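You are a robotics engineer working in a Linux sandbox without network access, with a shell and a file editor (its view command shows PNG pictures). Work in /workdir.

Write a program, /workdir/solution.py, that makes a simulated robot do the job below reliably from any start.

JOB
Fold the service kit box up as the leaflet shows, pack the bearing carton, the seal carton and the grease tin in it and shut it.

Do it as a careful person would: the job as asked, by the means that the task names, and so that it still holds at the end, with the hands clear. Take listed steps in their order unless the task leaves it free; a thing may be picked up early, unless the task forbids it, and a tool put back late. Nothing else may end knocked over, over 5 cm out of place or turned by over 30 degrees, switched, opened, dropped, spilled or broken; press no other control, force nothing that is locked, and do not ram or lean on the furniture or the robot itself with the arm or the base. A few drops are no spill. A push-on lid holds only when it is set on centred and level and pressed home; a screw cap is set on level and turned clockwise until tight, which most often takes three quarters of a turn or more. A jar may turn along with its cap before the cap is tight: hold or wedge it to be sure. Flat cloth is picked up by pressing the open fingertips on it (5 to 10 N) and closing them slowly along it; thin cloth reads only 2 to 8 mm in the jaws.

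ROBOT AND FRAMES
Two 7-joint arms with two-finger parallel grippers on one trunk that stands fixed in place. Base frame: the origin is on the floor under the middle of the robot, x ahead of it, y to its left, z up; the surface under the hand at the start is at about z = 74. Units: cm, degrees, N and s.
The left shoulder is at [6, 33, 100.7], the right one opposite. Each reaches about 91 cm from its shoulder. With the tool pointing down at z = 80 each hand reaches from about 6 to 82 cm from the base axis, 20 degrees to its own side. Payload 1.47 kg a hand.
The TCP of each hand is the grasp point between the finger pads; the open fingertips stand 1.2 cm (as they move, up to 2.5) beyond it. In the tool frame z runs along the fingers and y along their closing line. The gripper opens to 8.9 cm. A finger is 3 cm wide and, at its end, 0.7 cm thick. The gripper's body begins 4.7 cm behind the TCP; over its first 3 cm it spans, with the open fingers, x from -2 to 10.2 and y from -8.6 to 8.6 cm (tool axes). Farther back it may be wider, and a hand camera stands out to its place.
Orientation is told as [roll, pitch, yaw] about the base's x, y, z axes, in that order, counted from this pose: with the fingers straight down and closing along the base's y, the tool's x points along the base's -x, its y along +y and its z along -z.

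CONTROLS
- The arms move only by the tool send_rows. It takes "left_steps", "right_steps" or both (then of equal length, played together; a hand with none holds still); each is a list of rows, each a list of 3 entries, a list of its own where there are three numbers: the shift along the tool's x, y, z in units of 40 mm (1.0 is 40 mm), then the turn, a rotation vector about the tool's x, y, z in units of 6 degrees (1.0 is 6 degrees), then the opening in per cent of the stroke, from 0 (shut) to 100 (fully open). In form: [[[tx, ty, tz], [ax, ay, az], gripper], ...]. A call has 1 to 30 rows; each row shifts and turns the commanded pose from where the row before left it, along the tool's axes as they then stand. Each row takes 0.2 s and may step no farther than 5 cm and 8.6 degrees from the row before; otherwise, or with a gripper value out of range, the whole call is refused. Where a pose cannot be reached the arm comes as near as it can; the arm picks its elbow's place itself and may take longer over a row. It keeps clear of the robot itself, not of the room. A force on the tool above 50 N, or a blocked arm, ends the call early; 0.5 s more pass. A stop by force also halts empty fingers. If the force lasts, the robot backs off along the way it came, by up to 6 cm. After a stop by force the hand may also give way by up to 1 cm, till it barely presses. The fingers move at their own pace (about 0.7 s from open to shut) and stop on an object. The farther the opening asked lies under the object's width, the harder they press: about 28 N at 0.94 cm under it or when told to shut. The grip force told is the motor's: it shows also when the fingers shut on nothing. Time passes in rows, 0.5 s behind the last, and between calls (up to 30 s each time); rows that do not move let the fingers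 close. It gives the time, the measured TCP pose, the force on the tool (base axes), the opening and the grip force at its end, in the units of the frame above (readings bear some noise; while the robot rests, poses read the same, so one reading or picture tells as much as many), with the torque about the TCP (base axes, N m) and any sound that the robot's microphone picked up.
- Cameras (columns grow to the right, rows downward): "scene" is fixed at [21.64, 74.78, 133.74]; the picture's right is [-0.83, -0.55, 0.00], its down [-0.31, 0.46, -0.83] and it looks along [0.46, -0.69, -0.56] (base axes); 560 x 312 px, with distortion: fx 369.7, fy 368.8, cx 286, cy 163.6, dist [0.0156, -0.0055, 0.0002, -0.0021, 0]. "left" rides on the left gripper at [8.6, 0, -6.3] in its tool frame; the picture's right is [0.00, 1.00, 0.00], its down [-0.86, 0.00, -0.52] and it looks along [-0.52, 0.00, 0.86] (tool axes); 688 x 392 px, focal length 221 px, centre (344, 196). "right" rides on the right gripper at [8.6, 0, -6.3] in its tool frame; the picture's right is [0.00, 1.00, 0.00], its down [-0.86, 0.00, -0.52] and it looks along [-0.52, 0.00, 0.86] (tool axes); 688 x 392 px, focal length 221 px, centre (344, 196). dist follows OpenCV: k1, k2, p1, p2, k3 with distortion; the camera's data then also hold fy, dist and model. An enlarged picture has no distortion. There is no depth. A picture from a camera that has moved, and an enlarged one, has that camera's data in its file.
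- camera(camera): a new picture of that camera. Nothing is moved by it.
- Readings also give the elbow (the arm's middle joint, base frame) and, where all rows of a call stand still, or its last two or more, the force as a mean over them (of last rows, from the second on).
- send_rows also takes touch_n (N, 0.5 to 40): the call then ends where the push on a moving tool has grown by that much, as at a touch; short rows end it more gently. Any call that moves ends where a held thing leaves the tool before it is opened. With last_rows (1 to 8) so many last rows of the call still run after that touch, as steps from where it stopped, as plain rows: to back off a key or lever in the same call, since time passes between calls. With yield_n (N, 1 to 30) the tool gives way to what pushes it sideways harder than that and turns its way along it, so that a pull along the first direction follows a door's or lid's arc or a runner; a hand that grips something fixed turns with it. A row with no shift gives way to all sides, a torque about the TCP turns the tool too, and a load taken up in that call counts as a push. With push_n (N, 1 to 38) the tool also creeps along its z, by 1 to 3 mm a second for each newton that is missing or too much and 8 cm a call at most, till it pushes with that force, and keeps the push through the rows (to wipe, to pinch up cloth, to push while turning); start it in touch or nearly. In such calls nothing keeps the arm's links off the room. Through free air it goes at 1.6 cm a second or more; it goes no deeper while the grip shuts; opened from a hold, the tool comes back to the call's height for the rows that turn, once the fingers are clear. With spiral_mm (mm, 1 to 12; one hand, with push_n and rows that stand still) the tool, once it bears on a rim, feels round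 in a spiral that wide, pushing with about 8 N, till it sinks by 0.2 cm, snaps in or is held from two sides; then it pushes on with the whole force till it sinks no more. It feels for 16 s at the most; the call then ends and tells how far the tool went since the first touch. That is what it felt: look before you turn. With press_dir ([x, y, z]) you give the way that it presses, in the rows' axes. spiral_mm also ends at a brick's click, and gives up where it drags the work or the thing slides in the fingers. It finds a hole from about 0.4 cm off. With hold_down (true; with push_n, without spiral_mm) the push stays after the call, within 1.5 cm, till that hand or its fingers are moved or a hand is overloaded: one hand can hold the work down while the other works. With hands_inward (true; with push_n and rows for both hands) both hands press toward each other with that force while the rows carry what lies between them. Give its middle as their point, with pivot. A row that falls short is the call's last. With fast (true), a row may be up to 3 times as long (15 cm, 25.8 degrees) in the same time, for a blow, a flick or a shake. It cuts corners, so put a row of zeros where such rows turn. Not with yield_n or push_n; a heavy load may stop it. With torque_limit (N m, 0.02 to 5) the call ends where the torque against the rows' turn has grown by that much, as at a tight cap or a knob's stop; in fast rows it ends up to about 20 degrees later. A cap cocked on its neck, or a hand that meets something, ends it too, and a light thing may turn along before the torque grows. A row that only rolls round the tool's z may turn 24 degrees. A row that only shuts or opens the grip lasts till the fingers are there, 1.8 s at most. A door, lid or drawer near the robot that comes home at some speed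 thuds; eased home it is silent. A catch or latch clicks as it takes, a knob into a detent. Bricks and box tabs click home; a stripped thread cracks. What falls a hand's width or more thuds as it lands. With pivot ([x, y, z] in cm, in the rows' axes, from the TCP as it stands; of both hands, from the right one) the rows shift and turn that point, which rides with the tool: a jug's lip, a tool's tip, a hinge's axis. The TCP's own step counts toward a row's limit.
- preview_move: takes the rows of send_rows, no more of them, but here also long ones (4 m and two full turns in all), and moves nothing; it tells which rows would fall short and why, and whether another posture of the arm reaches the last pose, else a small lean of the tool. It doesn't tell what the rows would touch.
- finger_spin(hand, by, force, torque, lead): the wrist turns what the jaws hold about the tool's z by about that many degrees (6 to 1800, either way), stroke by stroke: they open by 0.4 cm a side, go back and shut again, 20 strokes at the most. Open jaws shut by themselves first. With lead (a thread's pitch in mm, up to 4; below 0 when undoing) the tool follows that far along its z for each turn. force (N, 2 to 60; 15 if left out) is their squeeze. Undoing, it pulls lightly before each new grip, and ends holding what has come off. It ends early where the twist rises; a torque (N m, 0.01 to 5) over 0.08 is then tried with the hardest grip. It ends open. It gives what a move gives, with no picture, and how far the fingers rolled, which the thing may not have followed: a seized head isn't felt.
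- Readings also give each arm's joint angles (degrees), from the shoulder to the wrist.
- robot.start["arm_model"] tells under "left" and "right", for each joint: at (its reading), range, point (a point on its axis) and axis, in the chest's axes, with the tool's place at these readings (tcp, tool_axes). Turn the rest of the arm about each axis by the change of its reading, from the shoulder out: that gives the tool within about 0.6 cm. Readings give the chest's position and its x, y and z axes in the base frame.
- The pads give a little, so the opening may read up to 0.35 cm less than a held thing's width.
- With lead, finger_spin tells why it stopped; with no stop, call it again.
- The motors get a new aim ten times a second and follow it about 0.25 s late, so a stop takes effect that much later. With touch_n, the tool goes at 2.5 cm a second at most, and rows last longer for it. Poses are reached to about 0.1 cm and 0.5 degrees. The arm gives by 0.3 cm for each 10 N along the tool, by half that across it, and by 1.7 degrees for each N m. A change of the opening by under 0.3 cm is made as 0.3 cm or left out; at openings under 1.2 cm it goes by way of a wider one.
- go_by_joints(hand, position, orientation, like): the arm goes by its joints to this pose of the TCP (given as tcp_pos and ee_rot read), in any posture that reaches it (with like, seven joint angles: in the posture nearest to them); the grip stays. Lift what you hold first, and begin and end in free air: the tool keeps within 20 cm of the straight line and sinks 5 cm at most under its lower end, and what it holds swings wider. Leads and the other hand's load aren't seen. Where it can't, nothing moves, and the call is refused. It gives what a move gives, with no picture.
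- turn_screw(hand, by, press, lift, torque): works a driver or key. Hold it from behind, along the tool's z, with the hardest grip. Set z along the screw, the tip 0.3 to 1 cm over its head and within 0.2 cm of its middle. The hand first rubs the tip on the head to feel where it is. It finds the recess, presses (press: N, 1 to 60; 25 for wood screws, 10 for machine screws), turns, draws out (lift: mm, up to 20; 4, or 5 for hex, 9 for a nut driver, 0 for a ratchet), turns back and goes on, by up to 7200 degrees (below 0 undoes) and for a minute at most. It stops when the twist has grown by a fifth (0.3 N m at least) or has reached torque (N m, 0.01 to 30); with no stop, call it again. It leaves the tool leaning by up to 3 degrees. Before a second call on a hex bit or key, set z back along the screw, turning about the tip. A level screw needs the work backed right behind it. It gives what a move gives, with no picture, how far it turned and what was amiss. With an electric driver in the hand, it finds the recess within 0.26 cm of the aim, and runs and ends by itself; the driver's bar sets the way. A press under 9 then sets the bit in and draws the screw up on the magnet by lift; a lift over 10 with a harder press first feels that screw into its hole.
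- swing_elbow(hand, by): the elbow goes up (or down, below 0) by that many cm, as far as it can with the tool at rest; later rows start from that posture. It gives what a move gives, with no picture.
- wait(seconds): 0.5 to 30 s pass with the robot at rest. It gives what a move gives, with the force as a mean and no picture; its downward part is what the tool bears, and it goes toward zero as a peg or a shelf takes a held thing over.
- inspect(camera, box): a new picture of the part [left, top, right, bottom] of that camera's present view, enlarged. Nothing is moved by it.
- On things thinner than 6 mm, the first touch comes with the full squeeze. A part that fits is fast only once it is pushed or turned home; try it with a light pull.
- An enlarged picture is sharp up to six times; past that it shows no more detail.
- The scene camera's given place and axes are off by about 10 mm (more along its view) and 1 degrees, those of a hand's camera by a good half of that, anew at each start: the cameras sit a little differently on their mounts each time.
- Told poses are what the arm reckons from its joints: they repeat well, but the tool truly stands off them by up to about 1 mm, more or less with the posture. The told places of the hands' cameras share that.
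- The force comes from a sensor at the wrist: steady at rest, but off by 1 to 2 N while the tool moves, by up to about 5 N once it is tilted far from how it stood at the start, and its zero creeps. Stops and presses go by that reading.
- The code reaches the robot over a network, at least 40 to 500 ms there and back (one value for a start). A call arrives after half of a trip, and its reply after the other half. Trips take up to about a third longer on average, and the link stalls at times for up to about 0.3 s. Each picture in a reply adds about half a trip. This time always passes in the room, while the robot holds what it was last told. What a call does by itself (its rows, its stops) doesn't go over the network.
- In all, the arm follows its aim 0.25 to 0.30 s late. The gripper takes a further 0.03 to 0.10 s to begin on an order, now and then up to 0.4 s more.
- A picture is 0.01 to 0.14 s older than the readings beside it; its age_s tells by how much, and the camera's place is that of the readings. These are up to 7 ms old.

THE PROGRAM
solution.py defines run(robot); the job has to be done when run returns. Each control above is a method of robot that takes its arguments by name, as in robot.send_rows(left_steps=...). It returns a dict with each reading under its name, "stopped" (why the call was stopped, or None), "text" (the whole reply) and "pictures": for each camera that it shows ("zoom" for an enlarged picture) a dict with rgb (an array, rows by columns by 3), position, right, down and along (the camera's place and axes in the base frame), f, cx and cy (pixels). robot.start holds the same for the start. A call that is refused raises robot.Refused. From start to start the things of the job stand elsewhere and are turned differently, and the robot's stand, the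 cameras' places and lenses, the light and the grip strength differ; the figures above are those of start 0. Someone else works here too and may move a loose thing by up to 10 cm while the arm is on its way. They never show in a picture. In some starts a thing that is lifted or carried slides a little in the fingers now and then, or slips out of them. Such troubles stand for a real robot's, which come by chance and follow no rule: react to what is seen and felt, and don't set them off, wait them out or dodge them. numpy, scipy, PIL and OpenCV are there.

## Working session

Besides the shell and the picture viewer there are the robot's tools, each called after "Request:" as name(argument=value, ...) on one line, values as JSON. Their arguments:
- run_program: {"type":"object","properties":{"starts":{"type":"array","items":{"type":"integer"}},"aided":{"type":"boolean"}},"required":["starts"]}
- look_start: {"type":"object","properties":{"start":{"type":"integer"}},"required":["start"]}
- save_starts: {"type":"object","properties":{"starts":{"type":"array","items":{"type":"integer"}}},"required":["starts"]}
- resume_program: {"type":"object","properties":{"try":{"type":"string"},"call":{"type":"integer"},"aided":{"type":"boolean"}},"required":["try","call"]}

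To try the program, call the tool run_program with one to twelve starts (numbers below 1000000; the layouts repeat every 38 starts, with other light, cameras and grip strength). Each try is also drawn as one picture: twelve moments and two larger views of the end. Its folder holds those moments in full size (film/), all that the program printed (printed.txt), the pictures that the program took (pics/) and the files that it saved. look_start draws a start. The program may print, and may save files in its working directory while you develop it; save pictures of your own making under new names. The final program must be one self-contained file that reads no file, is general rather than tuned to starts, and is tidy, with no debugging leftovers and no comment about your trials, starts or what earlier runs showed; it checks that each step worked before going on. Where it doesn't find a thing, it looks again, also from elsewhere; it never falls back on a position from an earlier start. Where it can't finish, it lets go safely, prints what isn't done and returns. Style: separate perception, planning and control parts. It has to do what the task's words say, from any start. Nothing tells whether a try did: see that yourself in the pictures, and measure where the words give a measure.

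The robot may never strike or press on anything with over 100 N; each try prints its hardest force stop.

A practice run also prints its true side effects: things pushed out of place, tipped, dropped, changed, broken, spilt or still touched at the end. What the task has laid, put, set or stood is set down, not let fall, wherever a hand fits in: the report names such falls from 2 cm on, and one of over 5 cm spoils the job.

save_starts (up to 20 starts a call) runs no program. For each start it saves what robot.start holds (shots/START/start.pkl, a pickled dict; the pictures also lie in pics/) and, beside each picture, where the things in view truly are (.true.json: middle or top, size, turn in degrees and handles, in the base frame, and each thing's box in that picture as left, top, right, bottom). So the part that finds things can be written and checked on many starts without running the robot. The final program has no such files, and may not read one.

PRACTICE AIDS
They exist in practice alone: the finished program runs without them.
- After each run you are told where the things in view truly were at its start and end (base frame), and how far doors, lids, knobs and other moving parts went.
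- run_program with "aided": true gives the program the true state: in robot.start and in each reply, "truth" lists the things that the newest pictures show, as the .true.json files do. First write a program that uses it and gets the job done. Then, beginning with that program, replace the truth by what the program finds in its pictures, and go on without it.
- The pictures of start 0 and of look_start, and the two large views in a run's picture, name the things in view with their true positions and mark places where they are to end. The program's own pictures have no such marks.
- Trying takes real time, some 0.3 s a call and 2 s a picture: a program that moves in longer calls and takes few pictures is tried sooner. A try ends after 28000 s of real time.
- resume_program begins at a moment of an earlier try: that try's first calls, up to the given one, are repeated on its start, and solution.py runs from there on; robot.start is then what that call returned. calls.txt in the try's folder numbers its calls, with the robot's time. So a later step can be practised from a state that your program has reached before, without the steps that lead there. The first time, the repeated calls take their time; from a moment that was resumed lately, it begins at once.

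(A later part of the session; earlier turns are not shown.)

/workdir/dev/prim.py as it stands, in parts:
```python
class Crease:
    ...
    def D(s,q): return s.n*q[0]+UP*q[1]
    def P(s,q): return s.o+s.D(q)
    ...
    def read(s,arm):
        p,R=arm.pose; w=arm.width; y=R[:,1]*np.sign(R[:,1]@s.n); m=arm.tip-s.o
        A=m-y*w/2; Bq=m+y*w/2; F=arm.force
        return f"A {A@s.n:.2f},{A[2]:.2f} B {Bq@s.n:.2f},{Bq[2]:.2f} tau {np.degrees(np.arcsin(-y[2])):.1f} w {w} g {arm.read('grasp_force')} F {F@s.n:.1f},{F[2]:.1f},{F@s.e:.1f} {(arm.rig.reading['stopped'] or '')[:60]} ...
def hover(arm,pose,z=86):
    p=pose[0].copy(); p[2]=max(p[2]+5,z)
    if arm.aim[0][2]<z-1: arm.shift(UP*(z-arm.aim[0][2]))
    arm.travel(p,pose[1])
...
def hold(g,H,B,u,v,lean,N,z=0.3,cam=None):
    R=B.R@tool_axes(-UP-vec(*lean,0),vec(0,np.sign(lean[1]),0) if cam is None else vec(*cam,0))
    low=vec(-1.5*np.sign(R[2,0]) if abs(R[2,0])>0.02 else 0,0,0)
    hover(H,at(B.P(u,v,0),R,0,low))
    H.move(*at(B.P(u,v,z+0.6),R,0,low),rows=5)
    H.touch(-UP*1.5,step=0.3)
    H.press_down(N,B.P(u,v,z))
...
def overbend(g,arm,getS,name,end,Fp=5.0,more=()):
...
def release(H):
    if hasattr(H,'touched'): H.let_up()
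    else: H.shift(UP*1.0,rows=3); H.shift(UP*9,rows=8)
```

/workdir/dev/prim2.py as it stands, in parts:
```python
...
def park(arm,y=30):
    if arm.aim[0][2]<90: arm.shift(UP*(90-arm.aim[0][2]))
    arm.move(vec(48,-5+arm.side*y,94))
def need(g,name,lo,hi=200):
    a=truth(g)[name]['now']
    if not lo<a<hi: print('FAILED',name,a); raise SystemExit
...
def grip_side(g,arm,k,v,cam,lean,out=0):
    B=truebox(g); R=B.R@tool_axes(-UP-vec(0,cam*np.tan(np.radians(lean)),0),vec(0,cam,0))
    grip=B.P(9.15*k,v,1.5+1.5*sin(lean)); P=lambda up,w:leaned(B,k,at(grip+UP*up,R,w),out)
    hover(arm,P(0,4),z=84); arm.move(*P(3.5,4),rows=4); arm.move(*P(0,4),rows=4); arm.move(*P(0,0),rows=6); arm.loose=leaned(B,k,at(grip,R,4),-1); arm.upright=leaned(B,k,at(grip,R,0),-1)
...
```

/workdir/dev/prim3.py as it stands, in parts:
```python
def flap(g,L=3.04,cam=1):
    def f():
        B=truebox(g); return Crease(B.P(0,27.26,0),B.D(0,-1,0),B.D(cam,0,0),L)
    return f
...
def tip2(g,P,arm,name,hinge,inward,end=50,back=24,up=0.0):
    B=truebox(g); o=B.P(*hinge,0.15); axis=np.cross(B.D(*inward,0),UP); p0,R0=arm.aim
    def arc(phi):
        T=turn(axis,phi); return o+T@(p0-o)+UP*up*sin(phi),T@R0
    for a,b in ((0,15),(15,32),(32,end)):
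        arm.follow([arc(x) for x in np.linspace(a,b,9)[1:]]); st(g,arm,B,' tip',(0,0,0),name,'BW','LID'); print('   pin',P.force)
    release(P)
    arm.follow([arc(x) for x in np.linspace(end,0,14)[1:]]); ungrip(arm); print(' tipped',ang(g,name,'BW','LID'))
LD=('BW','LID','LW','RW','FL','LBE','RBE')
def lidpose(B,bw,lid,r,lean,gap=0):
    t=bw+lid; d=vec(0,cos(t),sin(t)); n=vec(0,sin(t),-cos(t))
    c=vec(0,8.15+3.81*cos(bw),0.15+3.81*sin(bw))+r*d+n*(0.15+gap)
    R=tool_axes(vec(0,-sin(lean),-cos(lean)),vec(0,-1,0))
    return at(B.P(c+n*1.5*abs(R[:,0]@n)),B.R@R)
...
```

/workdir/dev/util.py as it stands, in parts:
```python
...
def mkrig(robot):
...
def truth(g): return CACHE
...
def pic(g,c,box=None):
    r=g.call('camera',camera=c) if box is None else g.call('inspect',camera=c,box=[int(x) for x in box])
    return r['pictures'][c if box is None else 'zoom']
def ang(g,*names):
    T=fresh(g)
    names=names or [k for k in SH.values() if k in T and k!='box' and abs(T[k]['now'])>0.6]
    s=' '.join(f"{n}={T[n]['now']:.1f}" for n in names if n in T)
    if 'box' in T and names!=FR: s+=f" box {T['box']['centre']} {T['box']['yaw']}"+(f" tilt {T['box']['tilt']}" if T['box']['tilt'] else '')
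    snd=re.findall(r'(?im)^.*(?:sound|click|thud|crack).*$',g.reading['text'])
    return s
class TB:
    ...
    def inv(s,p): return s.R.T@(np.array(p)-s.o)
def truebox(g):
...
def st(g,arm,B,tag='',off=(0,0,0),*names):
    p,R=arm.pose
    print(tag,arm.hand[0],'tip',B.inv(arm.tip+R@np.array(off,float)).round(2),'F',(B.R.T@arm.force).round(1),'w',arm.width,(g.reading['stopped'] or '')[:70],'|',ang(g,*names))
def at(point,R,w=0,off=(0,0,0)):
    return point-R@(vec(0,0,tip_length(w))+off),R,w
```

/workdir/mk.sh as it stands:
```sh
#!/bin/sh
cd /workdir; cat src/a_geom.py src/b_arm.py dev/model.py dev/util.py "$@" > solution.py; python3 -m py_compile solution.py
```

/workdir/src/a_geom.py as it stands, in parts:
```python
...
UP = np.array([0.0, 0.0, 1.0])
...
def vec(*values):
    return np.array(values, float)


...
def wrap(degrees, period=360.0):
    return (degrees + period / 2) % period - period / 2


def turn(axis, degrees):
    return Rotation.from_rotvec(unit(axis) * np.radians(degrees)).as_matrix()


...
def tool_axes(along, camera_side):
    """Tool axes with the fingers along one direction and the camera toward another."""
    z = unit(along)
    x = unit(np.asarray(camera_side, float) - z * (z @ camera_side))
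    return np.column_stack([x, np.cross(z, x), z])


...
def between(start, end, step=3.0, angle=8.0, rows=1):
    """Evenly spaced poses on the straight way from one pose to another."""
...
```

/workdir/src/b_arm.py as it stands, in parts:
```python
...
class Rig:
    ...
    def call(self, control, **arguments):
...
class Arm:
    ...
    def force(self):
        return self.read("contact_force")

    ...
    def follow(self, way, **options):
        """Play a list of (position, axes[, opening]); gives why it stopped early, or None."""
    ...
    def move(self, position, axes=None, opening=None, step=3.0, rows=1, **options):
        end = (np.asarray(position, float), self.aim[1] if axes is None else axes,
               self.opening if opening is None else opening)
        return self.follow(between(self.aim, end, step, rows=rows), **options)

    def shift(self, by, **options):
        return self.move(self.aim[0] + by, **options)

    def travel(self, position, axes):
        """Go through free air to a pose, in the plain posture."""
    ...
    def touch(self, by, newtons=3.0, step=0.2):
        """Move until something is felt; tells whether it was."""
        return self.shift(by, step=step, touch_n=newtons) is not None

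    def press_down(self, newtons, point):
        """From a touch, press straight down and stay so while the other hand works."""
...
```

Request:
resume_program(try="053_start33", call=464, aided=true)

```text
start 33: the program ran to its end; ended at 892 s after 31 calls; force stops 0; side effects: kit box lid is still touched; picture: runs/054_start33/film.png
truly, at the start (base frame, cm): service kit box middle [53.2, -4.5, 74.1], turned -7.0 degrees; bearing carton middle [48.8, -34.0, 74.8], turned 114.0 degrees; service kit box inside top [53.3, -4.3, 74.3], turned -7.0 degrees; seal carton middle [58.8, -47.4, 74.8], turned 176.0 degrees; grease tin middle [73.7, 26.6, 74.9], turned 94.0 degrees; service kit box left back ear middle [43.5, 6.8, 74.1], turned to 0.0 degrees (shut 90.0, open 0.0); service kit box left lid wing middle [45.5, 16.5, 74.1], turned to 0.0 degrees (shut 90.0, open 0.0); service kit box left side middle [42.3, -3.1, 74.1], turned to 0.0 degrees (shut 90.0, open 0.0); service kit box back wall middle [54.4, 5.6, 74.1], turned to -0.0 degrees (shut 90.0, open 0.0); service kit box lid middle [55.6, 15.0, 74.1], turned to 0.0 degrees (shut 90.0, open 0.0); service kit box left front ear middle [41.1, -13.2, 74.1], turned to 0.0 degrees (shut 90.0, open 0.0); service kit box inner wall middle [51.5, -18.9, 74.1], turned to 0.0 degrees (shut 90.0, open 0.0); service kit box wall top middle [51.8, -16.7, 74.1], turned to 0.0 degrees (shut 90.0, open 0.0); service kit box front wall middle [52.1, -14.5, 74.1], turned to -0.0 degrees (shut 90.0, open 0.0); service kit box lid flap middle [56.6, 24.1, 74.1], turned to 0.0 degrees (shut 90.0, open 0.0); service kit box right lid wing middle [65.7, 14.1, 74.1], turned to 0.0 degrees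 (shut 90.0, open 0.0)
truly, at the end (base frame, cm): service kit box middle [49.8, -4.8, 74.1], turned -7.0 degrees; bearing carton middle [48.8, -34.0, 74.8], turned 114.0 degrees; service kit box inside top [49.8, -4.6, 74.3], turned -7.0 degrees; seal carton middle [58.8, -47.4, 74.8], turned 176.0 degrees; grease tin middle [73.7, 26.6, 74.9], turned 94.0 degrees; service kit box lid flap middle [50.0, -3.0, 90.0], turned to 100.8 degrees (shut 90.0, open 0.0); service kit box wall top middle [48.8, -12.6, 78.0], turned to 88.4 degrees (shut 90.0, open 0.0); service kit box lid middle [50.6, 1.7, 84.2], turned to 59.5 degrees (shut 90.0, open 0.0); service kit box front wall middle [48.7, -12.9, 76.1], turned to 89.2 degrees (shut 90.0, open 0.0); service kit box right lid wing middle [58.8, -0.7, 83.7], turned to 101.0 degrees (shut 90.0, open 0.0); service kit box left lid wing middle [42.0, 1.4, 83.7], turned to 100.9 degrees (shut 90.0, open 0.0); service kit box right side middle [58.9, -5.9, 76.1], turned to 89.2 degrees (shut 90.0, open 0.0); service kit box left side middle [40.7, -3.7, 76.1], turned to 89.6 degrees (shut 90.0, open 0.0); service kit box back wall middle [50.9, 4.3, 75.8], turned to 58.7 degrees (shut 90.0, open 0.0); service kit box right back ear middle [57.7, 2.2, 76.1], turned to 86.6 degrees (shut 90.0, open 0.0); service kit box left back ear middle [43.8, 4.0, 76.0], turned to 86.8 degrees (shut 90.0, open 0.0)
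truly, parts that move: service kit box left back ear turns from 90 (shut) to 0 (open) degrees: 0 at the start, 0 to 90.1 on the way, 86.8 at the end; service kit box left lid wing turns from 90 (shut) to 0 (open) degrees: 0 at the start, 0 to 101 on the way, 100.9 at the end; service kit box left side turns from 90 (shut) to 0 (open) degrees: 0 at the start, 0 to 90.5 on the way, 89.6 at the end; service kit box back wall turns from 90 (shut) to 0 (open) degrees: -0 at the start, -0 to 90.7 on the way, 58.7 at the end; service kit box lid turns from 90 (shut) to 0 (open) degrees: 0 at the start, -0.8 to 92 on the way, 59.5 at the end; service kit box left front ear turns from 90 (shut) to 0 (open) degrees: 0 at the start, 0 to 0 on the way, 0 at the end; service kit box inner wall turns from 90 (shut) to 0 (open) degrees: 0 at the start, 0 to 0 on the way, 0 at the end; service kit box wall top turns from 90 (shut) to 0 (open) degrees: 0 at the start, 0 to 88.4 on the way, 88.4 at the end
press r tip [ 0.06 -7.81  4.13] F [-0.2 -1.8 21.8] w 0.0  | FW=89.2 WT=88.4 box [50.1, -4.7, 74.2] -6.0
 bw l tip [ 0.04 17.54 13.39] F [ 0.5  0.1 -0.4] w 0.0  | BW=54.9 LID=6.3 box [50.1, -4.7, 74.2] -6.0
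 bw l tip [ 0.02  9.17 14.03] F [0.5 0.2 0. ] w 0.0  | BW=83.0 LID=9.1 box [50.1, -4.7, 74.2] -6.0
 lid l tip [0.05 6.35 9.22] F [-0.4  1.9  0.7] w 0.0  | BW=90.7 LID=23.4 LBE=90.1 box [50.1, -4.7, 74.5] -6.0 tilt 2
 lid l tip [0.06 4.25 8.43] F [0.4 1.2 0.7] w 0.0  | BW=90.7 LID=45.0 LBE=90.1 box [50.2, -4.7, 74.5] -6.0 tilt 2
 lid l tip [0.07 2.81 7.06] F [0.8 0.7 1.5] w 0.0  | BW=90.7 LID=61.3 LBE=90.1 box [50.2, -4.7, 74.2] -6.0
 68 l tip [0.04 2.54 6.47] F [ 1.  -0.1  3. ] w 0.0  | BW=90.7 LID=67.3 FL=100.8 box [50.2, -4.7, 74.1] -6.0
 74 l tip [0.05 2.37 6.05] F [ 0.8 -0.3  2.7] w 0.0  | BW=90.7 LID=73.0 FL=100.8 box [50.2, -4.7, 74.1] -6.0
 79 l tip [0.03 2.25 5.62] F [ 1.2 -0.6  2.7] w 0.0  | BW=90.7 LID=78.6 FL=100.8 box [50.2, -4.7, 74.1] -6.0
 83 l tip [-0.01  2.23  5.29] F [1.  0.  2.2] w 0.0  | BW=90.6 LID=82.9 FL=100.8 box [50.2, -4.7, 74.1] -6.0
 87 l tip [0.03 2.09 4.99] F [-0.4  0.3  2.3] w 0.0  | BW=90.7 LID=86.5 FL=100.8 box [50.2, -4.7, 74.1] -6.0
 91 l tip [0.03 2.09 4.7 ] F [ 0.2 -0.6  2.9] w 0.0  | BW=90.6 LID=90.3 FL=100.8 box [50.2, -4.7, 74.1] -6.0
 95 l tip [0.03 2.07 4.54] F [-1.5  1.6  6.3] w 0.0  | BW=90.7 LID=92.0 FL=100.8 box [50.2, -4.7, 74.1] -6.0
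 99 l tip [0.06 2.05 4.52] F [-3.6  2.7 11.6] w 0.0  | BW=90.7 LID=92.0 FL=100.8 box [50.2, -4.7, 74.1] -6.0
 rel l tip [0.02 1.98 5.43] F [-0.5 -0.2  1.1] w 0.0  | BW=90.0 LID=82.1 LW=100.9 RW=101.0 FL=100.8 LBE=89.5 RBE=89.5 box [50.2, -4.7, 74.1] -6.0
LS=89.6 RS=89.2 LBE=86.8 RBE=86.6 FW=89.2 WT=88.4 BW=58.6 LID=59.5 LW=100.9 RW=101.0 FL=100.8 box [49.8, -4.8, 74.1] -7.0
```

```bash
cd /workdir; tail -9 runs/054_start33/calls.txt; cat > dev/f15.py <<'EOF'
def run(robot):
    g=mkrig(robot); F,K=g.arms['right'],g.arms['left']
    pic(g,'scene'); B=truebox(g); K.opening=0
    st(g,K,B,'start',(0,0,0),*LD)
    for i in range(6):
        K.shift(B.D(0,0.4,-0.12 if i<4 else 0),rows=3); st(g,K,B,' back',(0,0,0),*LD[:2],'LW','LBE')
    pic(g,'left'); pic(g,'right'); pic(g,'scene')
EOF
./mk.sh dev/prim.py dev/prim2.py dev/prim3.py dev/f15.py
```

```text
487 881.6 s send_rows
488 882.6 s send_rows
489 883.7 s send_rows
490 884.7 s send_rows
491 884.8 s camera
492 886.7 s send_rows
493 889.3 s send_rows
494 889.4 s camera
495 891.9 s send_rows
```

Request:
resume_program(try="054_start33", call=488, aided=true)

```text
start 33: the program ran to its end; ended at 891 s after 10 calls; force stops 0; side effects: kit box roll is still touched; kit box lid is still touched; picture: runs/055_start33/film.png
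truly, at the start (base frame, cm): service kit box middle [53.2, -4.5, 74.1], turned -7.0 degrees; bearing carton middle [48.8, -34.0, 74.8], turned 114.0 degrees; service kit box inside top [53.3, -4.3, 74.3], turned -7.0 degrees; seal carton middle [58.8, -47.4, 74.8], turned 176.0 degrees; grease tin middle [73.7, 26.6, 74.9], turned 94.0 degrees; service kit box left back ear middle [43.5, 6.8, 74.1], turned to 0.0 degrees (shut 90.0, open 0.0); service kit box left lid wing middle [45.5, 16.5, 74.1], turned to 0.0 degrees (shut 90.0, open 0.0); service kit box left side middle [42.3, -3.1, 74.1], turned to 0.0 degrees (shut 90.0, open 0.0); service kit box back wall middle [54.4, 5.6, 74.1], turned to -0.0 degrees (shut 90.0, open 0.0); service kit box lid middle [55.6, 15.0, 74.1], turned to 0.0 degrees (shut 90.0, open 0.0); service kit box left front ear middle [41.1, -13.2, 74.1], turned to 0.0 degrees (shut 90.0, open 0.0); service kit box inner wall middle [51.5, -18.9, 74.1], turned to 0.0 degrees (shut 90.0, open 0.0); service kit box wall top middle [51.8, -16.7, 74.1], turned to 0.0 degrees (shut 90.0, open 0.0); service kit box front wall middle [52.1, -14.5, 74.1], turned to -0.0 degrees (shut 90.0, open 0.0); service kit box lid flap middle [56.6, 24.1, 74.1], turned to 0.0 degrees (shut 90.0, open 0.0); service kit box right lid wing middle [65.7, 14.1, 74.1], turned to 0.0 degrees (shut 90.0, open 0.0)
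truly, at the end (base frame, cm): service kit box middle [50.2, -4.7, 74.1], turned -6.0 degrees; bearing carton middle [48.8, -34.0, 74.8], turned 114.0 degrees; service kit box inside top [50.2, -4.5, 74.3], turned -6.0 degrees; seal carton middle [58.8, -47.4, 74.8], turned 176.0 degrees; grease tin middle [73.7, 26.6, 74.9], turned 94.0 degrees; service kit box wall top middle [49.3, -12.5, 78.0], turned to 88.4 degrees (shut 90.0, open 0.0); service kit box front wall middle [49.3, -12.8, 76.1], turned to 89.2 degrees (shut 90.0, open 0.0); service kit box inner wall middle [49.3, -12.1, 76.1], turned to 90.5 degrees (shut 90.0, open 0.0); service kit box lid middle [50.2, -4.0, 77.6], turned to 95.7 degrees (shut 90.0, open 0.0); service kit box back wall middle [51.1, 3.5, 76.1], turned to 86.9 degrees (shut 90.0, open 0.0); service kit box right lid wing middle [58.6, -5.1, 76.2], turned to 100.8 degrees (shut 90.0, open 0.0); service kit box left lid wing middle [41.8, -3.3, 76.2], turned to 100.7 degrees (shut 90.0, open 0.0); service kit box right side middle [59.3, -5.7, 76.1], turned to 89.6 degrees (shut 90.0, open 0.0); service kit box left side middle [41.0, -3.7, 76.1], turned to 89.6 degrees (shut 90.0, open 0.0); leaflet middle [90.1, -3.4, 87.3], turned -72.0 degrees
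truly, parts that move: service kit box left back ear turns from 90 (shut) to 0 (open) degrees: 0 at the start, 0 to 90.1 on the way, 89.2 at the end; service kit box left lid wing turns from 90 (shut) to 0 (open) degrees: 0 at the start, 0 to 101 on the way, 100.7 at the end; service kit box left side turns from 90 (shut) to 0 (open) degrees: 0 at the start, 0 to 90.1 on the way, 89.6 at the end; service kit box back wall turns from 90 (shut) to 0 (open) degrees: -0 at the start, -0 to 90.7 on the way, 86.9 at the end; service kit box lid turns from 90 (shut) to 0 (open) degrees: 0 at the start, -0.8 to 95.7 on the way, 95.7 at the end; service kit box left front ear turns from 90 (shut) to 0 (open) degrees: 0 at the start, 0 to 0 on the way, 0 at the end; service kit box inner wall turns from 90 (shut) to 0 (open) degrees: 0 at the start, 0 to 90.5 on the way, 90.5 at the end; service kit box wall top turns from 90 (shut) to 0 (open) degrees: 0 at the start, 0 to 88.4 on the way, 88.4 at the end
start l tip [-0.02  2.11  4.7 ] F [ 0.2 -0.6  2.9] w 0.0  | BW=90.6 LID=90.4 LW=100.9 RW=101.0 FL=100.8 LBE=90.0 RBE=90.0 box [50.2, -4.7, 74.1] -6.0
 back l tip [0.02 2.26 4.6 ] F [-0.  -2.4  3.1] w 0.0  | BW=90.4 LID=92.2 LW=100.9 LBE=89.7 box [50.2, -4.7, 74.1] -6.0
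 back l tip [-0.01  2.56  4.58] F [-0.4 -3.5  5. ] w 0.0  | BW=89.8 LID=92.9 LW=100.9 LBE=89.5 box [50.2, -4.7, 74.1] -6.0
 back l tip [-0.01  2.9   4.57] F [-1.  -4.   6.4] w 0.0  | BW=88.4 LID=94.2 LW=100.9 LBE=89.4 box [50.2, -4.7, 74.1] -6.0
 back l tip [0.02 3.22 4.6 ] F [-0.3 -4.9  7.5] w 0.0  | BW=86.9 LID=95.6 LW=100.9 LBE=89.2 box [50.2, -4.7, 74.1] -6.0
 back l tip [0.09 3.58 4.62] F [-0.8 -5.5  8.7] w 0.0  | BW=86.9 LID=95.6 LW=100.8 LBE=89.2 box [50.2, -4.7, 74.1] -6.0
 back l tip [0.07 4.01 4.63] F [-0.7 -5.7  8.8] w 0.0  | BW=86.9 LID=95.6 LW=100.8 LBE=89.2 box [50.2, -4.7, 74.1] -6.0
```

```bash
cd /workdir; sed -n '425,443p' runs/051_start33/calls.txt | tr '\n' ';'; python3 - <<'EOF'
import json
t=json.load(open('/workdir/shots/33/pics/000_right.true.json'))
for x in (t if isinstance(t,list) else t.get('things',t)):
    if 'carton' in x['name'] or 'tin' in x['name']: print(x)
EOF
cat >> dev/prim3.py <<'EOF'
def pack(g,arm,name,size,u,v,along,known):
    c=np.array(known[0]); yaw=known[1]; B=truebox(g)
    Rp=tool_axes(-UP,B.D(*along,0)); a0=np.degrees(np.arctan2(Rp[1,0],Rp[0,0]))
    R=turn(UP,wrap(yaw-a0,90))@Rp if yaw is not None else Rp
    w=size+2; grab=at(vec(c[0],c[1],74.25),R,size)
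    hover(arm,grab,z=88); arm.move(grab[0]+UP*3,R,w,rows=4); arm.move(grab[0],R,w,rows=4); F0=arm.force
    arm.move(grab[0],R,size-0.3,rows=5); print(name,'w',arm.width,'g',arm.read('grasp_force'))
    arm.shift(UP*12); g.call('wait',seconds=0.5); print('  load',arm.force-F0)
    put=at(B.P(u,v,0.55),Rp,size); arm.move(put[0]+UP*11,Rp); arm.move(put[0]+UP*0.6,Rp,rows=5); arm.touch(-UP*1.0,2.5); st(g,arm,B,'  put',(0,0,0),'BW')
    arm.move(arm.aim[0],Rp,size+0.9,rows=4); arm.shift(UP*12)
def shut(g,F,K,over=0.25,lean=0.2):
    B=truebox(g); R=B.R@tool_axes(vec(0,lean,-1),vec(0,-1,0)); top=B.P(0,-8.3,4.1); P=at(B.P(0,-7.35+over,4.1+(0.95+over)*lean),R,0,(-1.5,0,0))
    F.shift(UP*4,opening=0); hover(F,P); F.move(P[0]+UP*0.7,R,0,rows=4); F.touch(-UP*1.5,step=0.3); F.press_down(22,top); st(g,F,B,'press',(-1.5,0,0),'FW','WT')
    B=truebox(g); bw=truth(g)['BW']['now']
    first=lidpose(B,bw,0,14.0,55,1.5); out=first[0]-first[1][:,2]*5
    K.shift(UP*8); K.shift(B.D(0,20,0),opening=0); K.travel(out+B.D(0,3,5),first[1]); K.move(out+B.D(0,3,0)); K.move(*first)
    K.follow([lidpose(B,x,0,np.interp(x,[40,90],[14,10]),55) for x in np.linspace(bw,90,20)]); st(g,K,B,' bw',(0,0,0),*LD[:2])
    K.move(*lidpose(B,90,0,5,55),rows=6)
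    K.follow([lidpose(B,93,x-3,np.interp(x,[0,40,62],[5,6,9]),np.interp(x,[0,60],[55,25])) for x in np.linspace(0,62,20)]); st(g,K,B,' lid',(0,0,0),*LD[:2],'LBE','FL')
    for x in (66,70,73,76,79,82,85):
        K.follow([lidpose(B,91,x,9,25)]*3); st(g,K,B,f' {x}',(0,0,0),*LD[:2],'FL')
        if K.force[2]>20: break
    pic(g,'right'); release(F)
    for x in (88,91,94):
        K.follow([lidpose(B,91,x,9,25)]*3); st(g,K,B,f' {x}',(0,0,0),*LD[:2],'FL')
        if K.force[2]>20: break
    K.shift(UP*1.5,rows=6); K.shift(UP*12,rows=10); pic(g,'scene'); print(ang(g)); g.call('wait',seconds=20); pic(g,'scene'); print(ang(g,*LD))
EOF
cat > dev/f16.py <<'EOF'
def run(robot):
    g=mkrig(robot); F,K=g.arms['right'],g.arms['left']
    pic(g,'scene'); print(ang(g))
    overbend(g,K,flap(g),'FL',152); F.shift(UP*0.5,rows=3); F.shift(UP*8); F.shift(vec(0,-12,2))
    hold(g,K,truebox(g),-1,10.2,(0,0.8),24,cam=(1,0),z=0.7)
    grip_side(g,F,-1,-4,-1,35)
    tip2(g,K,F,'BW',(0,8.15),(0,-1),end=62); pic(g,'scene'); need(g,'BW',15)
    park(K)
    pack(g,F,'bearing',5,-3.6,-2.3,(1,0),((48.8,-34.0),114))
    pack(g,F,'seal',4.4,3.6,-2.3,(1,0),((58.8,-47.4),176)); park(F)
    pack(g,K,'tin',4.5,0,3.5,(0,1),((73.7,26.6),None)); pic(g,'scene')
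    shut(g,F,K)
EOF
./mk.sh dev/prim.py dev/prim2.py dev/prim3.py dev/f16.py
```

```text
425 775.0 s send_rows;426 778.1 s go_by_joints;427 778.2 s camera;428 779.7 s send_rows;429 780.9 s send_rows;430 784.6 s send_rows;431 786.2 s send_rows;432 787.4 s send_rows;433 788.3 s send_rows;434 789.6 s go_by_joints;435 791.1 s send_rows;436 794.5 s send_rows;437 795.9 s send_rows;438 797.4 s send_rows;439 798.8 s send_rows;440 802.4 s wait;441 806.8 s send_rows;442 809.4 s send_rows;443 809.5 s camera;{'name': 'bearing carton', 'centre': [48.8, -34.0, 74.8], 'size': [5.0, 5.0, 1.7], 'yaw': 114.0, 'tilt': 0, 'foot_top_z': [74.0, 75.7], 'box': [295, 164, 329, 195]}
{'name': 'seal carton', 'centre': [58.8, -47.4, 74.8], 'size': [4.4, 4.4, 1.6], 'yaw': 176.0, 'tilt': 0, 'foot_top_z': [74.0, 75.6], 'box': [245, 209, 269, 229]}
{'name': 'grease tin', 'centre': [73.7, 26.6, 74.9], 'size': [4.5, 4.5, 1.7], 'yaw': 94.0, 'tilt': 0, 'foot_top_z': [74.0, 75.7], 'box': [540, 255, 563, 271]}
```

Request:
resume_program(try="051_start33", call=432, aided=true)

```text
start 33: the program ran to its end; ended at 972 s after 94 calls; force stops 0; side effects: kit box lid is still touched; wk bearing was dropped, not set down; bearing carton was let fall 7 cm into its place; picture: runs/056_start33/film.png
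truly, at the start (base frame, cm): service kit box middle [53.2, -4.5, 74.1], turned -7.0 degrees; bearing carton middle [48.8, -34.0, 74.8], turned 114.0 degrees; service kit box inside top [53.3, -4.3, 74.3], turned -7.0 degrees; seal carton middle [58.8, -47.4, 74.8], turned 176.0 degrees; grease tin middle [73.7, 26.6, 74.9], turned 94.0 degrees; service kit box left back ear middle [43.5, 6.8, 74.1], turned to 0.0 degrees (shut 90.0, open 0.0); service kit box left lid wing middle [45.5, 16.5, 74.1], turned to 0.0 degrees (shut 90.0, open 0.0); service kit box left side middle [42.3, -3.1, 74.1], turned to 0.0 degrees (shut 90.0, open 0.0); service kit box back wall middle [54.4, 5.6, 74.1], turned to -0.0 degrees (shut 90.0, open 0.0); service kit box lid middle [55.6, 15.0, 74.1], turned to 0.0 degrees (shut 90.0, open 0.0); service kit box left front ear middle [41.1, -13.2, 74.1], turned to 0.0 degrees (shut 90.0, open 0.0); service kit box inner wall middle [51.5, -18.9, 74.1], turned to 0.0 degrees (shut 90.0, open 0.0); service kit box wall top middle [51.8, -16.7, 74.1], turned to 0.0 degrees (shut 90.0, open 0.0); service kit box front wall middle [52.1, -14.5, 74.1], turned to -0.0 degrees (shut 90.0, open 0.0); service kit box lid flap middle [56.6, 24.1, 74.1], turned to 0.0 degrees (shut 90.0, open 0.0); service kit box right lid wing middle [65.7, 14.1, 74.1], turned to 0.0 degrees (shut 90.0, open 0.0)
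truly, at the end (base frame, cm): service kit box middle [50.3, -4.9, 74.1], turned -8.0 degrees; bearing carton middle [48.9, -33.9, 74.8], turned 116.0 degrees; service kit box inside top [50.3, -4.7, 74.3], turned -8.0 degrees; seal carton middle [53.5, -7.8, 75.1], turned 171.0 degrees; grease tin middle [50.8, -1.4, 75.2], turned 93.0 degrees; service kit box lid flap middle [49.9, -7.7, 89.3], turned to -3.3 degrees (shut 90.0, open 0.0); service kit box lid middle [50.8, -1.2, 83.0], turned to 65.8 degrees (shut 90.0, open 0.0); service kit box left lid wing middle [42.3, -1.1, 82.1], turned to 100.9 degrees (shut 90.0, open 0.0); service kit box right lid wing middle [59.0, -3.5, 82.1], turned to 101.0 degrees (shut 90.0, open 0.0); service kit box wall top middle [49.1, -12.7, 78.0], turned to 88.4 degrees (shut 90.0, open 0.0); service kit box back wall middle [51.5, 3.8, 76.0], turned to 71.1 degrees (shut 90.0, open 0.0); service kit box left back ear middle [44.5, 4.0, 76.1], turned to 87.7 degrees (shut 90.0, open 0.0); service kit box left side middle [41.2, -3.6, 76.1], turned to 88.9 degrees (shut 90.0, open 0.0); service kit box inner wall middle [49.2, -12.3, 76.1], turned to 90.5 degrees (shut 90.0, open 0.0); service kit box front wall middle [49.1, -13.0, 76.1], turned to 89.2 degrees (shut 90.0, open 0.0); service kit box right front ear middle [55.9, -13.7, 76.1], turned to 89.5 degrees (shut 90.0, open 0.0)
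truly, parts that move: service kit box left back ear turns from 90 (shut) to 0 (open) degrees: 0 at the start, 0 to 90.1 on the way, 87.7 at the end; service kit box left lid wing turns from 90 (shut) to 0 (open) degrees: 0 at the start, 0 to 172 on the way, 100.9 at the end; service kit box left side turns from 90 (shut) to 0 (open) degrees: 0 at the start, 0 to 90.5 on the way, 88.9 at the end; service kit box back wall turns from 90 (shut) to 0 (open) degrees: -0 at the start, -0.1 to 90.7 on the way, 71.1 at the end; service kit box lid turns from 90 (shut) to 0 (open) degrees: 0 at the start, -1.5 to 88.4 on the way, 65.8 at the end; service kit box left front ear turns from 90 (shut) to 0 (open) degrees: 0 at the start, 0 to 89.5 on the way, 89.4 at the end; service kit box inner wall turns from 90 (shut) to 0 (open) degrees: 0 at the start, 0 to 90.6 on the way, 90.5 at the end; service kit box wall top turns from 90 (shut) to 0 (open) degrees: 0 at the start, 0 to 88.4 on the way, 88.4 at the end
LW=101.0 RW=101.1 FL=41.3 box [50.3, -4.2, 74.2] -8.0
 over A 1.65,1.43 B 1.65,1.43 tau 0.1 w 0.0 g 22.6 F -0.9,3.6,1.0  FL=151.2 box [50.3, -4.2, 74.2] -8.0
 bent FL=59.6 box [50.3, -4.2, 74.2] -8.0
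 tip r tip [-9.14 -3.08  5.36] F [ 1.3 -0.4 -0.9] w 0.28  | BW=13.2 BW=13.2 LID=1.2 box [49.9, -4.4, 76.2] -8.0 tilt 14
   pin [-1.2 -0.2 25.7]
 tip r tip [-9.18 -1.24  8.42] F [-0.5 -4.4  0.3] w 0.32  | BW=27.1 BW=27.1 LID=3.3 box [50.1, -3.5, 78.5] -8.0 tilt 30
   pin [-0.9 -0.2 25.2]
 tip r tip [-9.18  4.05 11.94] F [-0.9 -4.4 -0.4] w 0.32  | BW=59.1 BW=59.1 LID=1.7 box [50.4, -0.5, 81.4] -8.0 tilt 61
   pin [-1.2 -0.7 25.7]
 tipped BW=18.9 BW=18.9 LID=-1.5 box [50.1, -4.6, 74.1] -7.0
bearing w 5.0 g 16.6
  load [-0.4 -0.2  0.5]
  put r tip [-3.58 -2.28  0.35] F [ 1.  -0.7  1.5] w 4.72 stopped in row 5 (right hand): the force on the tool changed by as muc | BW=18.9 box [50.1, -4.6, 74.1] -7.0
seal w 4.38 g 7.5
  load [ 0.1  0.  -0.5]
  put r tip [ 3.61 -2.31  0.54] F [ 0.8 -1.   1. ] w 4.38 stopped in row 5 (right hand): the force on the tool changed by as muc | BW=18.9 box [50.1, -4.6, 74.1] -7.0
tin w 4.38 g 17.4
  load [ 0.   0.1 -0.6]
  put l tip [-0.02  3.61  0.54] F [ 0.3 -1.   0.3] w 4.38 stopped in row 5 (left hand): the force on the tool changed by as much | BW=18.9 box [50.1, -4.6, 74.1] -7.0
press r tip [ 0.03 -7.07  4.27] F [-0.8 -1.5 22.9] w 0.0  | FW=89.2 WT=88.3 box [50.1, -4.5, 74.1] -7.0
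 bw l tip [-0.06  9.19 14.05] F [ 0.7  0.1 -0.1] w 0.0  | LID=9.7 box [50.1, -4.5, 74.2] -7.0
 lid l tip [0.01 0.06 8.42] F [-0.2 -0.5  1. ] w 0.0  | BW=90.6 LID=61.6 FL=60.3 box [50.1, -4.6, 74.1] -7.0
 66 l tip [ 0.06 -0.03  7.94] F [-1.7  2.3  5.7] w 0.0  | BW=90.6 LID=64.1 FL=60.0 box [50.1, -4.6, 74.1] -7.0
 70 l tip [ 0.07 -0.05  7.91] F [-6.6  6.9 14.8] w 0.0  | BW=90.6 LID=64.2 FL=59.1 box [50.1, -4.6, 74.1] -7.0
 73 l tip [ 0.05 -0.05  7.77] F [-9.1  9.7 20.1] w 0.0  | BW=89.9 LID=66.0 FL=53.4 box [50.2, -4.6, 74.1] -7.0
 88 l tip [ 0.07 -0.83  4.9 ] F [-0.   0.2  2.8] w 0.0  | BW=90.7 LID=88.4 FL=-10.6 box [50.2, -4.8, 74.1] -8.0
 91 l tip [ 0.09 -0.87  4.88] F [-2.   1.6  8. ] w 0.0  | BW=90.7 LID=88.4 FL=-10.4 box [50.2, -4.8, 74.1] -8.0
 94 l tip [ 0.16 -0.95  4.85] F [-3.   2.7 13.9] w 0.0  | BW=90.7 LID=88.4 FL=-11.8 box [50.3, -4.9, 74.1] -8.0
LS=88.9 RFE=89.5 LBE=87.7 FW=89.2 WT=88.4 IW=90.5 BW=71.2 LID=65.7 LW=100.9 RW=101.0 FL=-3.3 box [50.3, -4.9, 74.1] -8.0
BW=71.1 LID=65.8 LW=100.9 RW=101.0 FL=-3.3 LBE=87.7 box [50.3, -4.9, 74.1] -8.0
```

```bash
cd /workdir; head -24 $(ls -d runs/*|tail -1)/printed.txt | cut -c1-150 | grep -v -e pin -e ' tip r'
```

```text
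LS=90.5 RS=90.1 LBE=79.3 RBE=79.5 WT=88.4 IW=90.6 LW=101.0 RW=101.1 FL=41.3 box [50.3, -4.2, 74.2] -8.0
 over A 1.65,1.43 B 1.65,1.43 tau 0.1 w 0.0 g 22.6 F -0.9,3.6,1.0  FL=151.2 box [50.3, -4.2, 74.2] -8.0
 bent FL=59.6 box [50.3, -4.2, 74.2] -8.0
 tipped BW=18.9 BW=18.9 LID=-1.5 box [50.1, -4.6, 74.1] -7.0
bearing w 5.0 g 16.6
  load [-0.4 -0.2  0.5]
  put r tip [-3.58 -2.28  0.35] F [ 1.  -0.7  1.5] w 4.72 stopped in row 5 (right hand): the force on the tool changed by as muc | BW=18.9 box [50.1, 
seal w 4.38 g 7.5
  load [ 0.1  0.  -0.5]
  put r tip [ 3.61 -2.31  0.54] F [ 0.8 -1.   1. ] w 4.38 stopped in row 5 (right hand): the force on the tool changed by as muc | BW=18.9 box [50.1, 
tin w 4.38 g 17.4
  load [ 0.   0.1 -0.6]
  put l tip [-0.02  3.61  0.54] F [ 0.3 -1.   0.3] w 4.38 stopped in row 5 (left hand): the force on the tool changed by as much | BW=18.9 box [50.1, 
press r tip [ 0.03 -7.07  4.27] F [-0.8 -1.5 22.9] w 0.0  | FW=89.2 WT=88.3 box [50.1, -4.5, 74.1] -7.0
 bw l tip [-0.06  9.19 14.05] F [ 0.7  0.1 -0.1] w 0.0  | LID=9.7 box [50.1, -4.5, 74.2] -7.0
 lid l tip [0.01 0.06 8.42] F [-0.2 -0.5  1. ] w 0.0  | BW=90.6 LID=61.6 FL=60.3 box [50.1, -4.6, 74.1] -7.0
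 66 l tip [ 0.06 -0.03  7.94] F [-1.7  2.3  5.7] w 0.0  | BW=90.6 LID=64.1 FL=60.0 box [50.1, -4.6, 74.1] -7.0
 70 l tip [ 0.07 -0.05  7.91] F [-6.6  6.9 14.8] w 0.0  | BW=90.6 LID=64.2 FL=59.1 box [50.1, -4.6, 74.1] -7.0
```

```bash
cd /workdir; python3 - <<'EOF'
s=open('dev/prim3.py').read()
s=s[:s.index('def pack(')]
s+='''def pack(g,arm,name,size,u,v,along,known):
    c=np.array(known[0]); yaw=known[1]; B=truebox(g)
    Rp=tool_axes(-UP,B.D(*along,0)); a0=np.degrees(np.arctan2(Rp[1,0],Rp[0,0]))
    R=turn(UP,wrap(yaw-a0,90))@Rp if yaw is not None else Rp
    w=size+2; grab=at(vec(c[0],c[1],74.25),R,size); log=name
    hover(arm,grab,z=88); arm.move(grab[0]+UP*3,R,w,rows=4); arm.move(grab[0],R,w,rows=4); F0=arm.force
    arm.move(grab[0],R,size-0.5,rows=5)
    for dz in (0,0.5,1.5,3,6):
        arm.shift(UP*dz,rows=3); log+=f" | w {arm.width} g {arm.read('grasp_force')} {(arm.force-F0)[2]:.1f} {(g.reading['stopped'] or '')[:50]}"
    print(log)
    put=at(B.P(u,v,0.55),Rp,size); arm.move(put[0]+UP*11,Rp); arm.move(put[0]+UP*0.6,Rp,rows=5); arm.touch(-UP*1.0,2.5); print('  put',arm.width,B.inv(arm.tip).round(2))
    arm.move(arm.aim[0],Rp,size+0.9,rows=4); arm.shift(UP*12)
def shut(g,F,K,lean=0.3):
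    B=truebox(g); R=B.R@tool_axes(vec(0,lean,-1),vec(0,-1,0)); top=B.P(0,-8.3,4.1); P=at(top,R,0,(-0.9,0,0))
    F.shift(UP*4,opening=0); hover(F,P); F.move(P[0]+UP*0.7,R,0,rows=4); F.touch(-UP*1.5,step=0.3); F.press_down(22,top)
    B=truebox(g); bw=truth(g)['BW']['now']
    first=lidpose(B,bw,0,14.0,55,1.5); out=first[0]-first[1][:,2]*5
    K.shift(UP*8); K.shift(B.D(0,20,0),opening=0); K.travel(out+B.D(0,3,5),first[1]); K.move(out+B.D(0,3,0)); K.move(*first)
    K.follow([lidpose(B,x,0,np.interp(x,[40,90],[14,10]),55) for x in np.linspace(bw,90,20)])
    K.move(*lidpose(B,90,0,5,55),rows=6)
    K.follow([lidpose(B,93,x-3,5,np.interp(x,[0,60],[55,25])) for x in np.linspace(0,60,20)]); st(g,K,B,' lid',(0,0,0),*LD[:2],'LBE','FL'); pic(g,'scene')
    tuck(g,F,K)
def tuck(g,F,K):
    B=truebox(g); V=B.R@tool_axes(-UP,vec(0,-1,0)); face=lambda v,z:at(B.P(0,v,z),V,0,(-1.5,0,0))
    p,R=F.touched; F.follow(between(F.aim,(p,R),rows=4)+[(p+UP*0.4,R)]); F.shift(B.D(0,-3.5,0)); F.move(*face(-10.5,4.4)); st(g,K,B,' free',(0,0,0),*LD[:2],'FL')
    K.follow([lidpose(B,91,x,5,25) for x in np.linspace(60,75,6)]); st(g,K,B,' 75',(0,0,0),*LD[:2],'FL')
    for v in (-9,-8.2,-7.6,-7.0):
        F.move(*face(v,4.4),rows=4); st(g,F,B,f' F{v}',(-1.5,0,0),*LD[:2],'FL'); print('    K',(B.R.T@K.force).round(1))
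    for x in (80,85,90,94):
        K.follow([lidpose(B,91,x,5,25)]*3); st(g,K,B,f' {x}',(0,0,0),*LD[:2],'FL')
        if truth(g)['LID']['now']>83 or K.force[2]>20: break
    F.shift(B.D(0,-3,1)); F.shift(UP*5); pic(g,'right')
    for x in (90,94,98,102):
        K.follow([lidpose(B,91,x,5,25)]*3); st(g,K,B,f' {x}',(0,0,0),*LD[:2],'FL')
        if K.force[2]>16: break
    K.shift(UP*1.5,rows=6); K.shift(UP*12,rows=10); pic(g,'scene'); print(ang(g,*LD)); g.call('wait',seconds=30); pic(g,'scene'); print(ang(g,*LD))
'''
open('dev/prim3.py','w').write(s)
s=open('dev/f16.py').read().replace("overbend(g,K,flap(g),'FL',152); ","K.shift(UP*5,opening=0); ").replace("; print(ang(g))","")
open('dev/f16.py','w').write(s)
s=open('dev/prim3.py').read().replace("""; st(g,arm,B,' tip',(0,0,0),name,'BW','LID'); print('   pin',P.force)""","")
open('dev/prim3.py','w').write(s)
EOF
./mk.sh dev/prim.py dev/prim2.py dev/prim3.py dev/f16.py
```

```text
(no output)
```

Request:
resume_program(try="051_start33", call=432, aided=true)

```text
start 33: the program ran to its end; ended at 996 s after 109 calls; force stops 0; side effects: kit box flap is still touched; picture: runs/057_start33/film.png
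truly, at the start (base frame, cm): service kit box middle [53.2, -4.5, 74.1], turned -7.0 degrees; bearing carton middle [48.8, -34.0, 74.8], turned 114.0 degrees; service kit box inside top [53.3, -4.3, 74.3], turned -7.0 degrees; seal carton middle [58.8, -47.4, 74.8], turned 176.0 degrees; grease tin middle [73.7, 26.6, 74.9], turned 94.0 degrees; service kit box left back ear middle [43.5, 6.8, 74.1], turned to 0.0 degrees (shut 90.0, open 0.0); service kit box left lid wing middle [45.5, 16.5, 74.1], turned to 0.0 degrees (shut 90.0, open 0.0); service kit box left side middle [42.3, -3.1, 74.1], turned to 0.0 degrees (shut 90.0, open 0.0); service kit box back wall middle [54.4, 5.6, 74.1], turned to -0.0 degrees (shut 90.0, open 0.0); service kit box lid middle [55.6, 15.0, 74.1], turned to 0.0 degrees (shut 90.0, open 0.0); service kit box left front ear middle [41.1, -13.2, 74.1], turned to 0.0 degrees (shut 90.0, open 0.0); service kit box inner wall middle [51.5, -18.9, 74.1], turned to 0.0 degrees (shut 90.0, open 0.0); service kit box wall top middle [51.8, -16.7, 74.1], turned to 0.0 degrees (shut 90.0, open 0.0); service kit box front wall middle [52.1, -14.5, 74.1], turned to -0.0 degrees (shut 90.0, open 0.0); service kit box lid flap middle [56.6, 24.1, 74.1], turned to 0.0 degrees (shut 90.0, open 0.0); service kit box right lid wing middle [65.7, 14.1, 74.1], turned to 0.0 degrees (shut 90.0, open 0.0)
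truly, at the end (base frame, cm): service kit box middle [50.4, -4.6, 74.1], turned -9.0 degrees; bearing carton middle [46.7, -6.5, 75.1], turned 81.0 degrees; service kit box inside top [50.5, -4.5, 74.3], turned -9.0 degrees; seal carton middle [53.7, -7.5, 75.1], turned 171.0 degrees; service kit box lid flap middle [50.7, -3.0, 91.9], turned to 22.8 degrees (shut 90.0, open 0.0); service kit box wall top middle [49.3, -12.4, 78.0], turned to 88.2 degrees (shut 90.0, open 0.0); service kit box lid middle [51.4, 1.7, 84.2], turned to 58.2 degrees (shut 90.0, open 0.0); service kit box front wall middle [49.2, -12.7, 76.1], turned to 89.2 degrees (shut 90.0, open 0.0); service kit box inner wall middle [49.3, -12.0, 76.1], turned to 90.7 degrees (shut 90.0, open 0.0); service kit box left lid wing middle [42.9, 1.6, 83.8], turned to 100.9 degrees (shut 90.0, open 0.0); service kit box right lid wing middle [59.5, -0.9, 83.8], turned to 101.0 degrees (shut 90.0, open 0.0); service kit box left side middle [41.4, -3.3, 76.1], turned to 89.3 degrees (shut 90.0, open 0.0); service kit box right side middle [59.5, -6.0, 76.1], turned to 88.8 degrees (shut 90.0, open 0.0); service kit box back wall middle [51.8, 4.4, 75.8], turned to 60.0 degrees (shut 90.0, open 0.0); service kit box left back ear middle [44.7, 4.3, 76.1], turned to 86.8 degrees (shut 90.0, open 0.0); service kit box right back ear middle [58.6, 2.2, 76.1], turned to 86.5 degrees (shut 90.0, open 0.0)
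truly, parts that move: service kit box left back ear turns from 90 (shut) to 0 (open) degrees: 0 at the start, 0 to 90.1 on the way, 86.8 at the end; service kit box left lid wing turns from 90 (shut) to 0 (open) degrees: 0 at the start, 0 to 101 on the way, 100.9 at the end; service kit box left side turns from 90 (shut) to 0 (open) degrees: 0 at the start, 0 to 90.5 on the way, 89.3 at the end; service kit box back wall turns from 90 (shut) to 0 (open) degrees: -0 at the start, -0.1 to 90.7 on the way, 60 at the end; service kit box lid turns from 90 (shut) to 0 (open) degrees: 0 at the start, -1.5 to 87.2 on the way, 58.2 at the end; service kit box left front ear turns from 90 (shut) to 0 (open) degrees: 0 at the start, 0 to 0 on the way, 0 at the end; service kit box inner wall turns from 90 (shut) to 0 (open) degrees: 0 at the start, 0 to 90.7 on the way, 90.7 at the end; service kit box wall top turns from 90 (shut) to 0 (open) degrees: 0 at the start, 0 to 88.4 on the way, 88.2 at the end
 tipped BW=20.1 BW=20.1 LID=-1.5 box [50.1, -4.6, 74.1] -8.0
bearing | w 5.0 g 17.2 0.5  | w 5.0 g 16.5 -0.9  | w 5.0 g 16.4 -1.4  | w 5.0 g 17.0 -1.1  | w 5.0 g 16.4 -1.1 
  put 5.0 [-3.55 -2.3   0.57]
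seal | w 4.3 g 17.0 0.2  | w 4.3 g 16.6 -0.6  | w 4.3 g 14.1 -0.3  | w 4.3 g 14.8 -0.2  | w 4.3 g 14.4 -0.8 
  put 4.3 [ 3.64 -2.32  0.56]
tin | w 4.38 g 16.6 0.0  | w 4.38 g 16.6 -0.5  | w 4.38 g 16.5 -0.6  | w 4.38 g 17.0 -0.8  | w 4.38 g 17.0 -0.5 
  put 4.38 [0.02 3.47 0.54]
 lid l tip [0.02 3.8  6.79] F [ 0.7 -0.1  1.8] w 0.0  | BW=90.7 LID=59.2 LBE=90.0 FL=41.2 box [50.1, -4.6, 74.1] -8.0
 free l tip [0.02 3.78 6.76] F [ 0.3 -0.7  1.7] w 0.0  | BW=90.6 LID=59.4 FL=41.2 box [50.1, -4.6, 74.1] -8.0
 75 l tip [0.04 3.41 5.78] F [0.4 0.7 3.3] w 0.0  | BW=90.7 LID=72.2 FL=41.2 box [50.1, -4.6, 74.1] -8.0
 F-9 r tip [-0.58 -9.29  3.02] F [ 1.1 -0.8  0.6] w 0.0  | BW=90.7 LID=72.4 FL=41.3 box [50.1, -4.6, 74.1] -8.0
    K [0.3 0.6 3.3]
 F-8.2 r tip [-0.59 -8.66  3.04] F [ 0.4 -4.3  0.9] w 0.0  | BW=90.0 LID=70.7 FL=56.9 box [50.1, -4.6, 74.1] -8.0
    K [-1.3  2.4  5.7]
 F-7.6 r tip [-0.58 -8.24  2.94] F [ 0.4 -7.1  0.4] w 0.0  | BW=90.1 LID=69.9 FL=64.9 box [50.2, -4.5, 74.1] -8.0
    K [-0.9  3.   6.8]
 F-7.0 r tip [-0.5  -7.83  2.88] F [ 0.8 -9.5  0.8] w 0.0  | BW=90.6 LID=69.3 FL=68.6 box [50.3, -4.2, 74.1] -8.0
    K [-0.7  4.5  8.3]
 80 l tip [0.24 3.63 5.98] F [-4.   6.6 14.1] w 0.0  | BW=90.7 LID=69.3 FL=68.6 box [50.3, -4.2, 74.1] -8.0
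 85 l tip [0.25 3.61 5.95] F [-7.1  9.1 19.9] w 0.0  | BW=90.7 LID=69.6 FL=68.6 box [50.3, -4.2, 74.1] -8.0
 90 l tip [0.3  3.61 5.94] F [-8.6  9.9 23.6] w 0.0  | BW=90.7 LID=69.7 FL=68.2 box [50.4, -4.2, 74.1] -8.0
 90 l tip [0.07 3.13 4.9 ] F [0.5 0.4 4.4] w 0.0  | BW=90.7 LID=87.1 FL=19.4 box [50.4, -4.5, 74.1] -8.0
 94 l tip [0.09 3.12 4.88] F [-2.1  2.3  8.5] w 0.0  | BW=90.7 LID=87.1 FL=19.4 box [50.4, -4.5, 74.1] -8.0
 98 l tip [0.16 3.06 4.84] F [-3.2  2.4 13.4] w 0.0  | BW=90.7 LID=87.1 FL=19.1 box [50.4, -4.6, 74.1] -9.0
 102 l tip [0.17 3.06 4.82] F [-4.7  3.7 17. ] w 0.0  | BW=90.7 LID=87.2 FL=16.9 box [50.4, -4.6, 74.1] -9.0
BW=60.0 LID=58.2 LW=100.9 RW=101.0 FL=22.2 LBE=86.8 RBE=86.5 box [50.4, -4.6, 74.1] -9.0
BW=60.0 LID=58.2 LW=100.9 RW=101.0 FL=22.8 LBE=86.8 RBE=86.5 box [50.4, -4.6, 74.1] -9.0
```

```bash
cd /workdir; head -8 $(ls -d runs/*|tail -1)/printed.txt | cut -c1-250
```

```text
 tipped BW=20.1 BW=20.1 LID=-1.5 box [50.1, -4.6, 74.1] -8.0
bearing | w 5.0 g 17.2 0.5  | w 5.0 g 16.5 -0.9  | w 5.0 g 16.4 -1.4  | w 5.0 g 17.0 -1.1  | w 5.0 g 16.4 -1.1 
  put 5.0 [-3.55 -2.3   0.57]
seal | w 4.3 g 17.0 0.2  | w 4.3 g 16.6 -0.6  | w 4.3 g 14.1 -0.3  | w 4.3 g 14.8 -0.2  | w 4.3 g 14.4 -0.8 
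  put 4.3 [ 3.64 -2.32  0.56]
tin | w 4.38 g 16.6 0.0  | w 4.38 g 16.6 -0.5  | w 4.38 g 16.5 -0.6  | w 4.38 g 17.0 -0.8  | w 4.38 g 17.0 -0.5 
  put 4.38 [0.02 3.47 0.54]
 lid l tip [0.02 3.8  6.79] F [ 0.7 -0.1  1.8] w 0.0  | BW=90.7 LID=59.2 LBE=90.0 FL=41.2 box [50.1, -4.6, 74.1] -8.0
```

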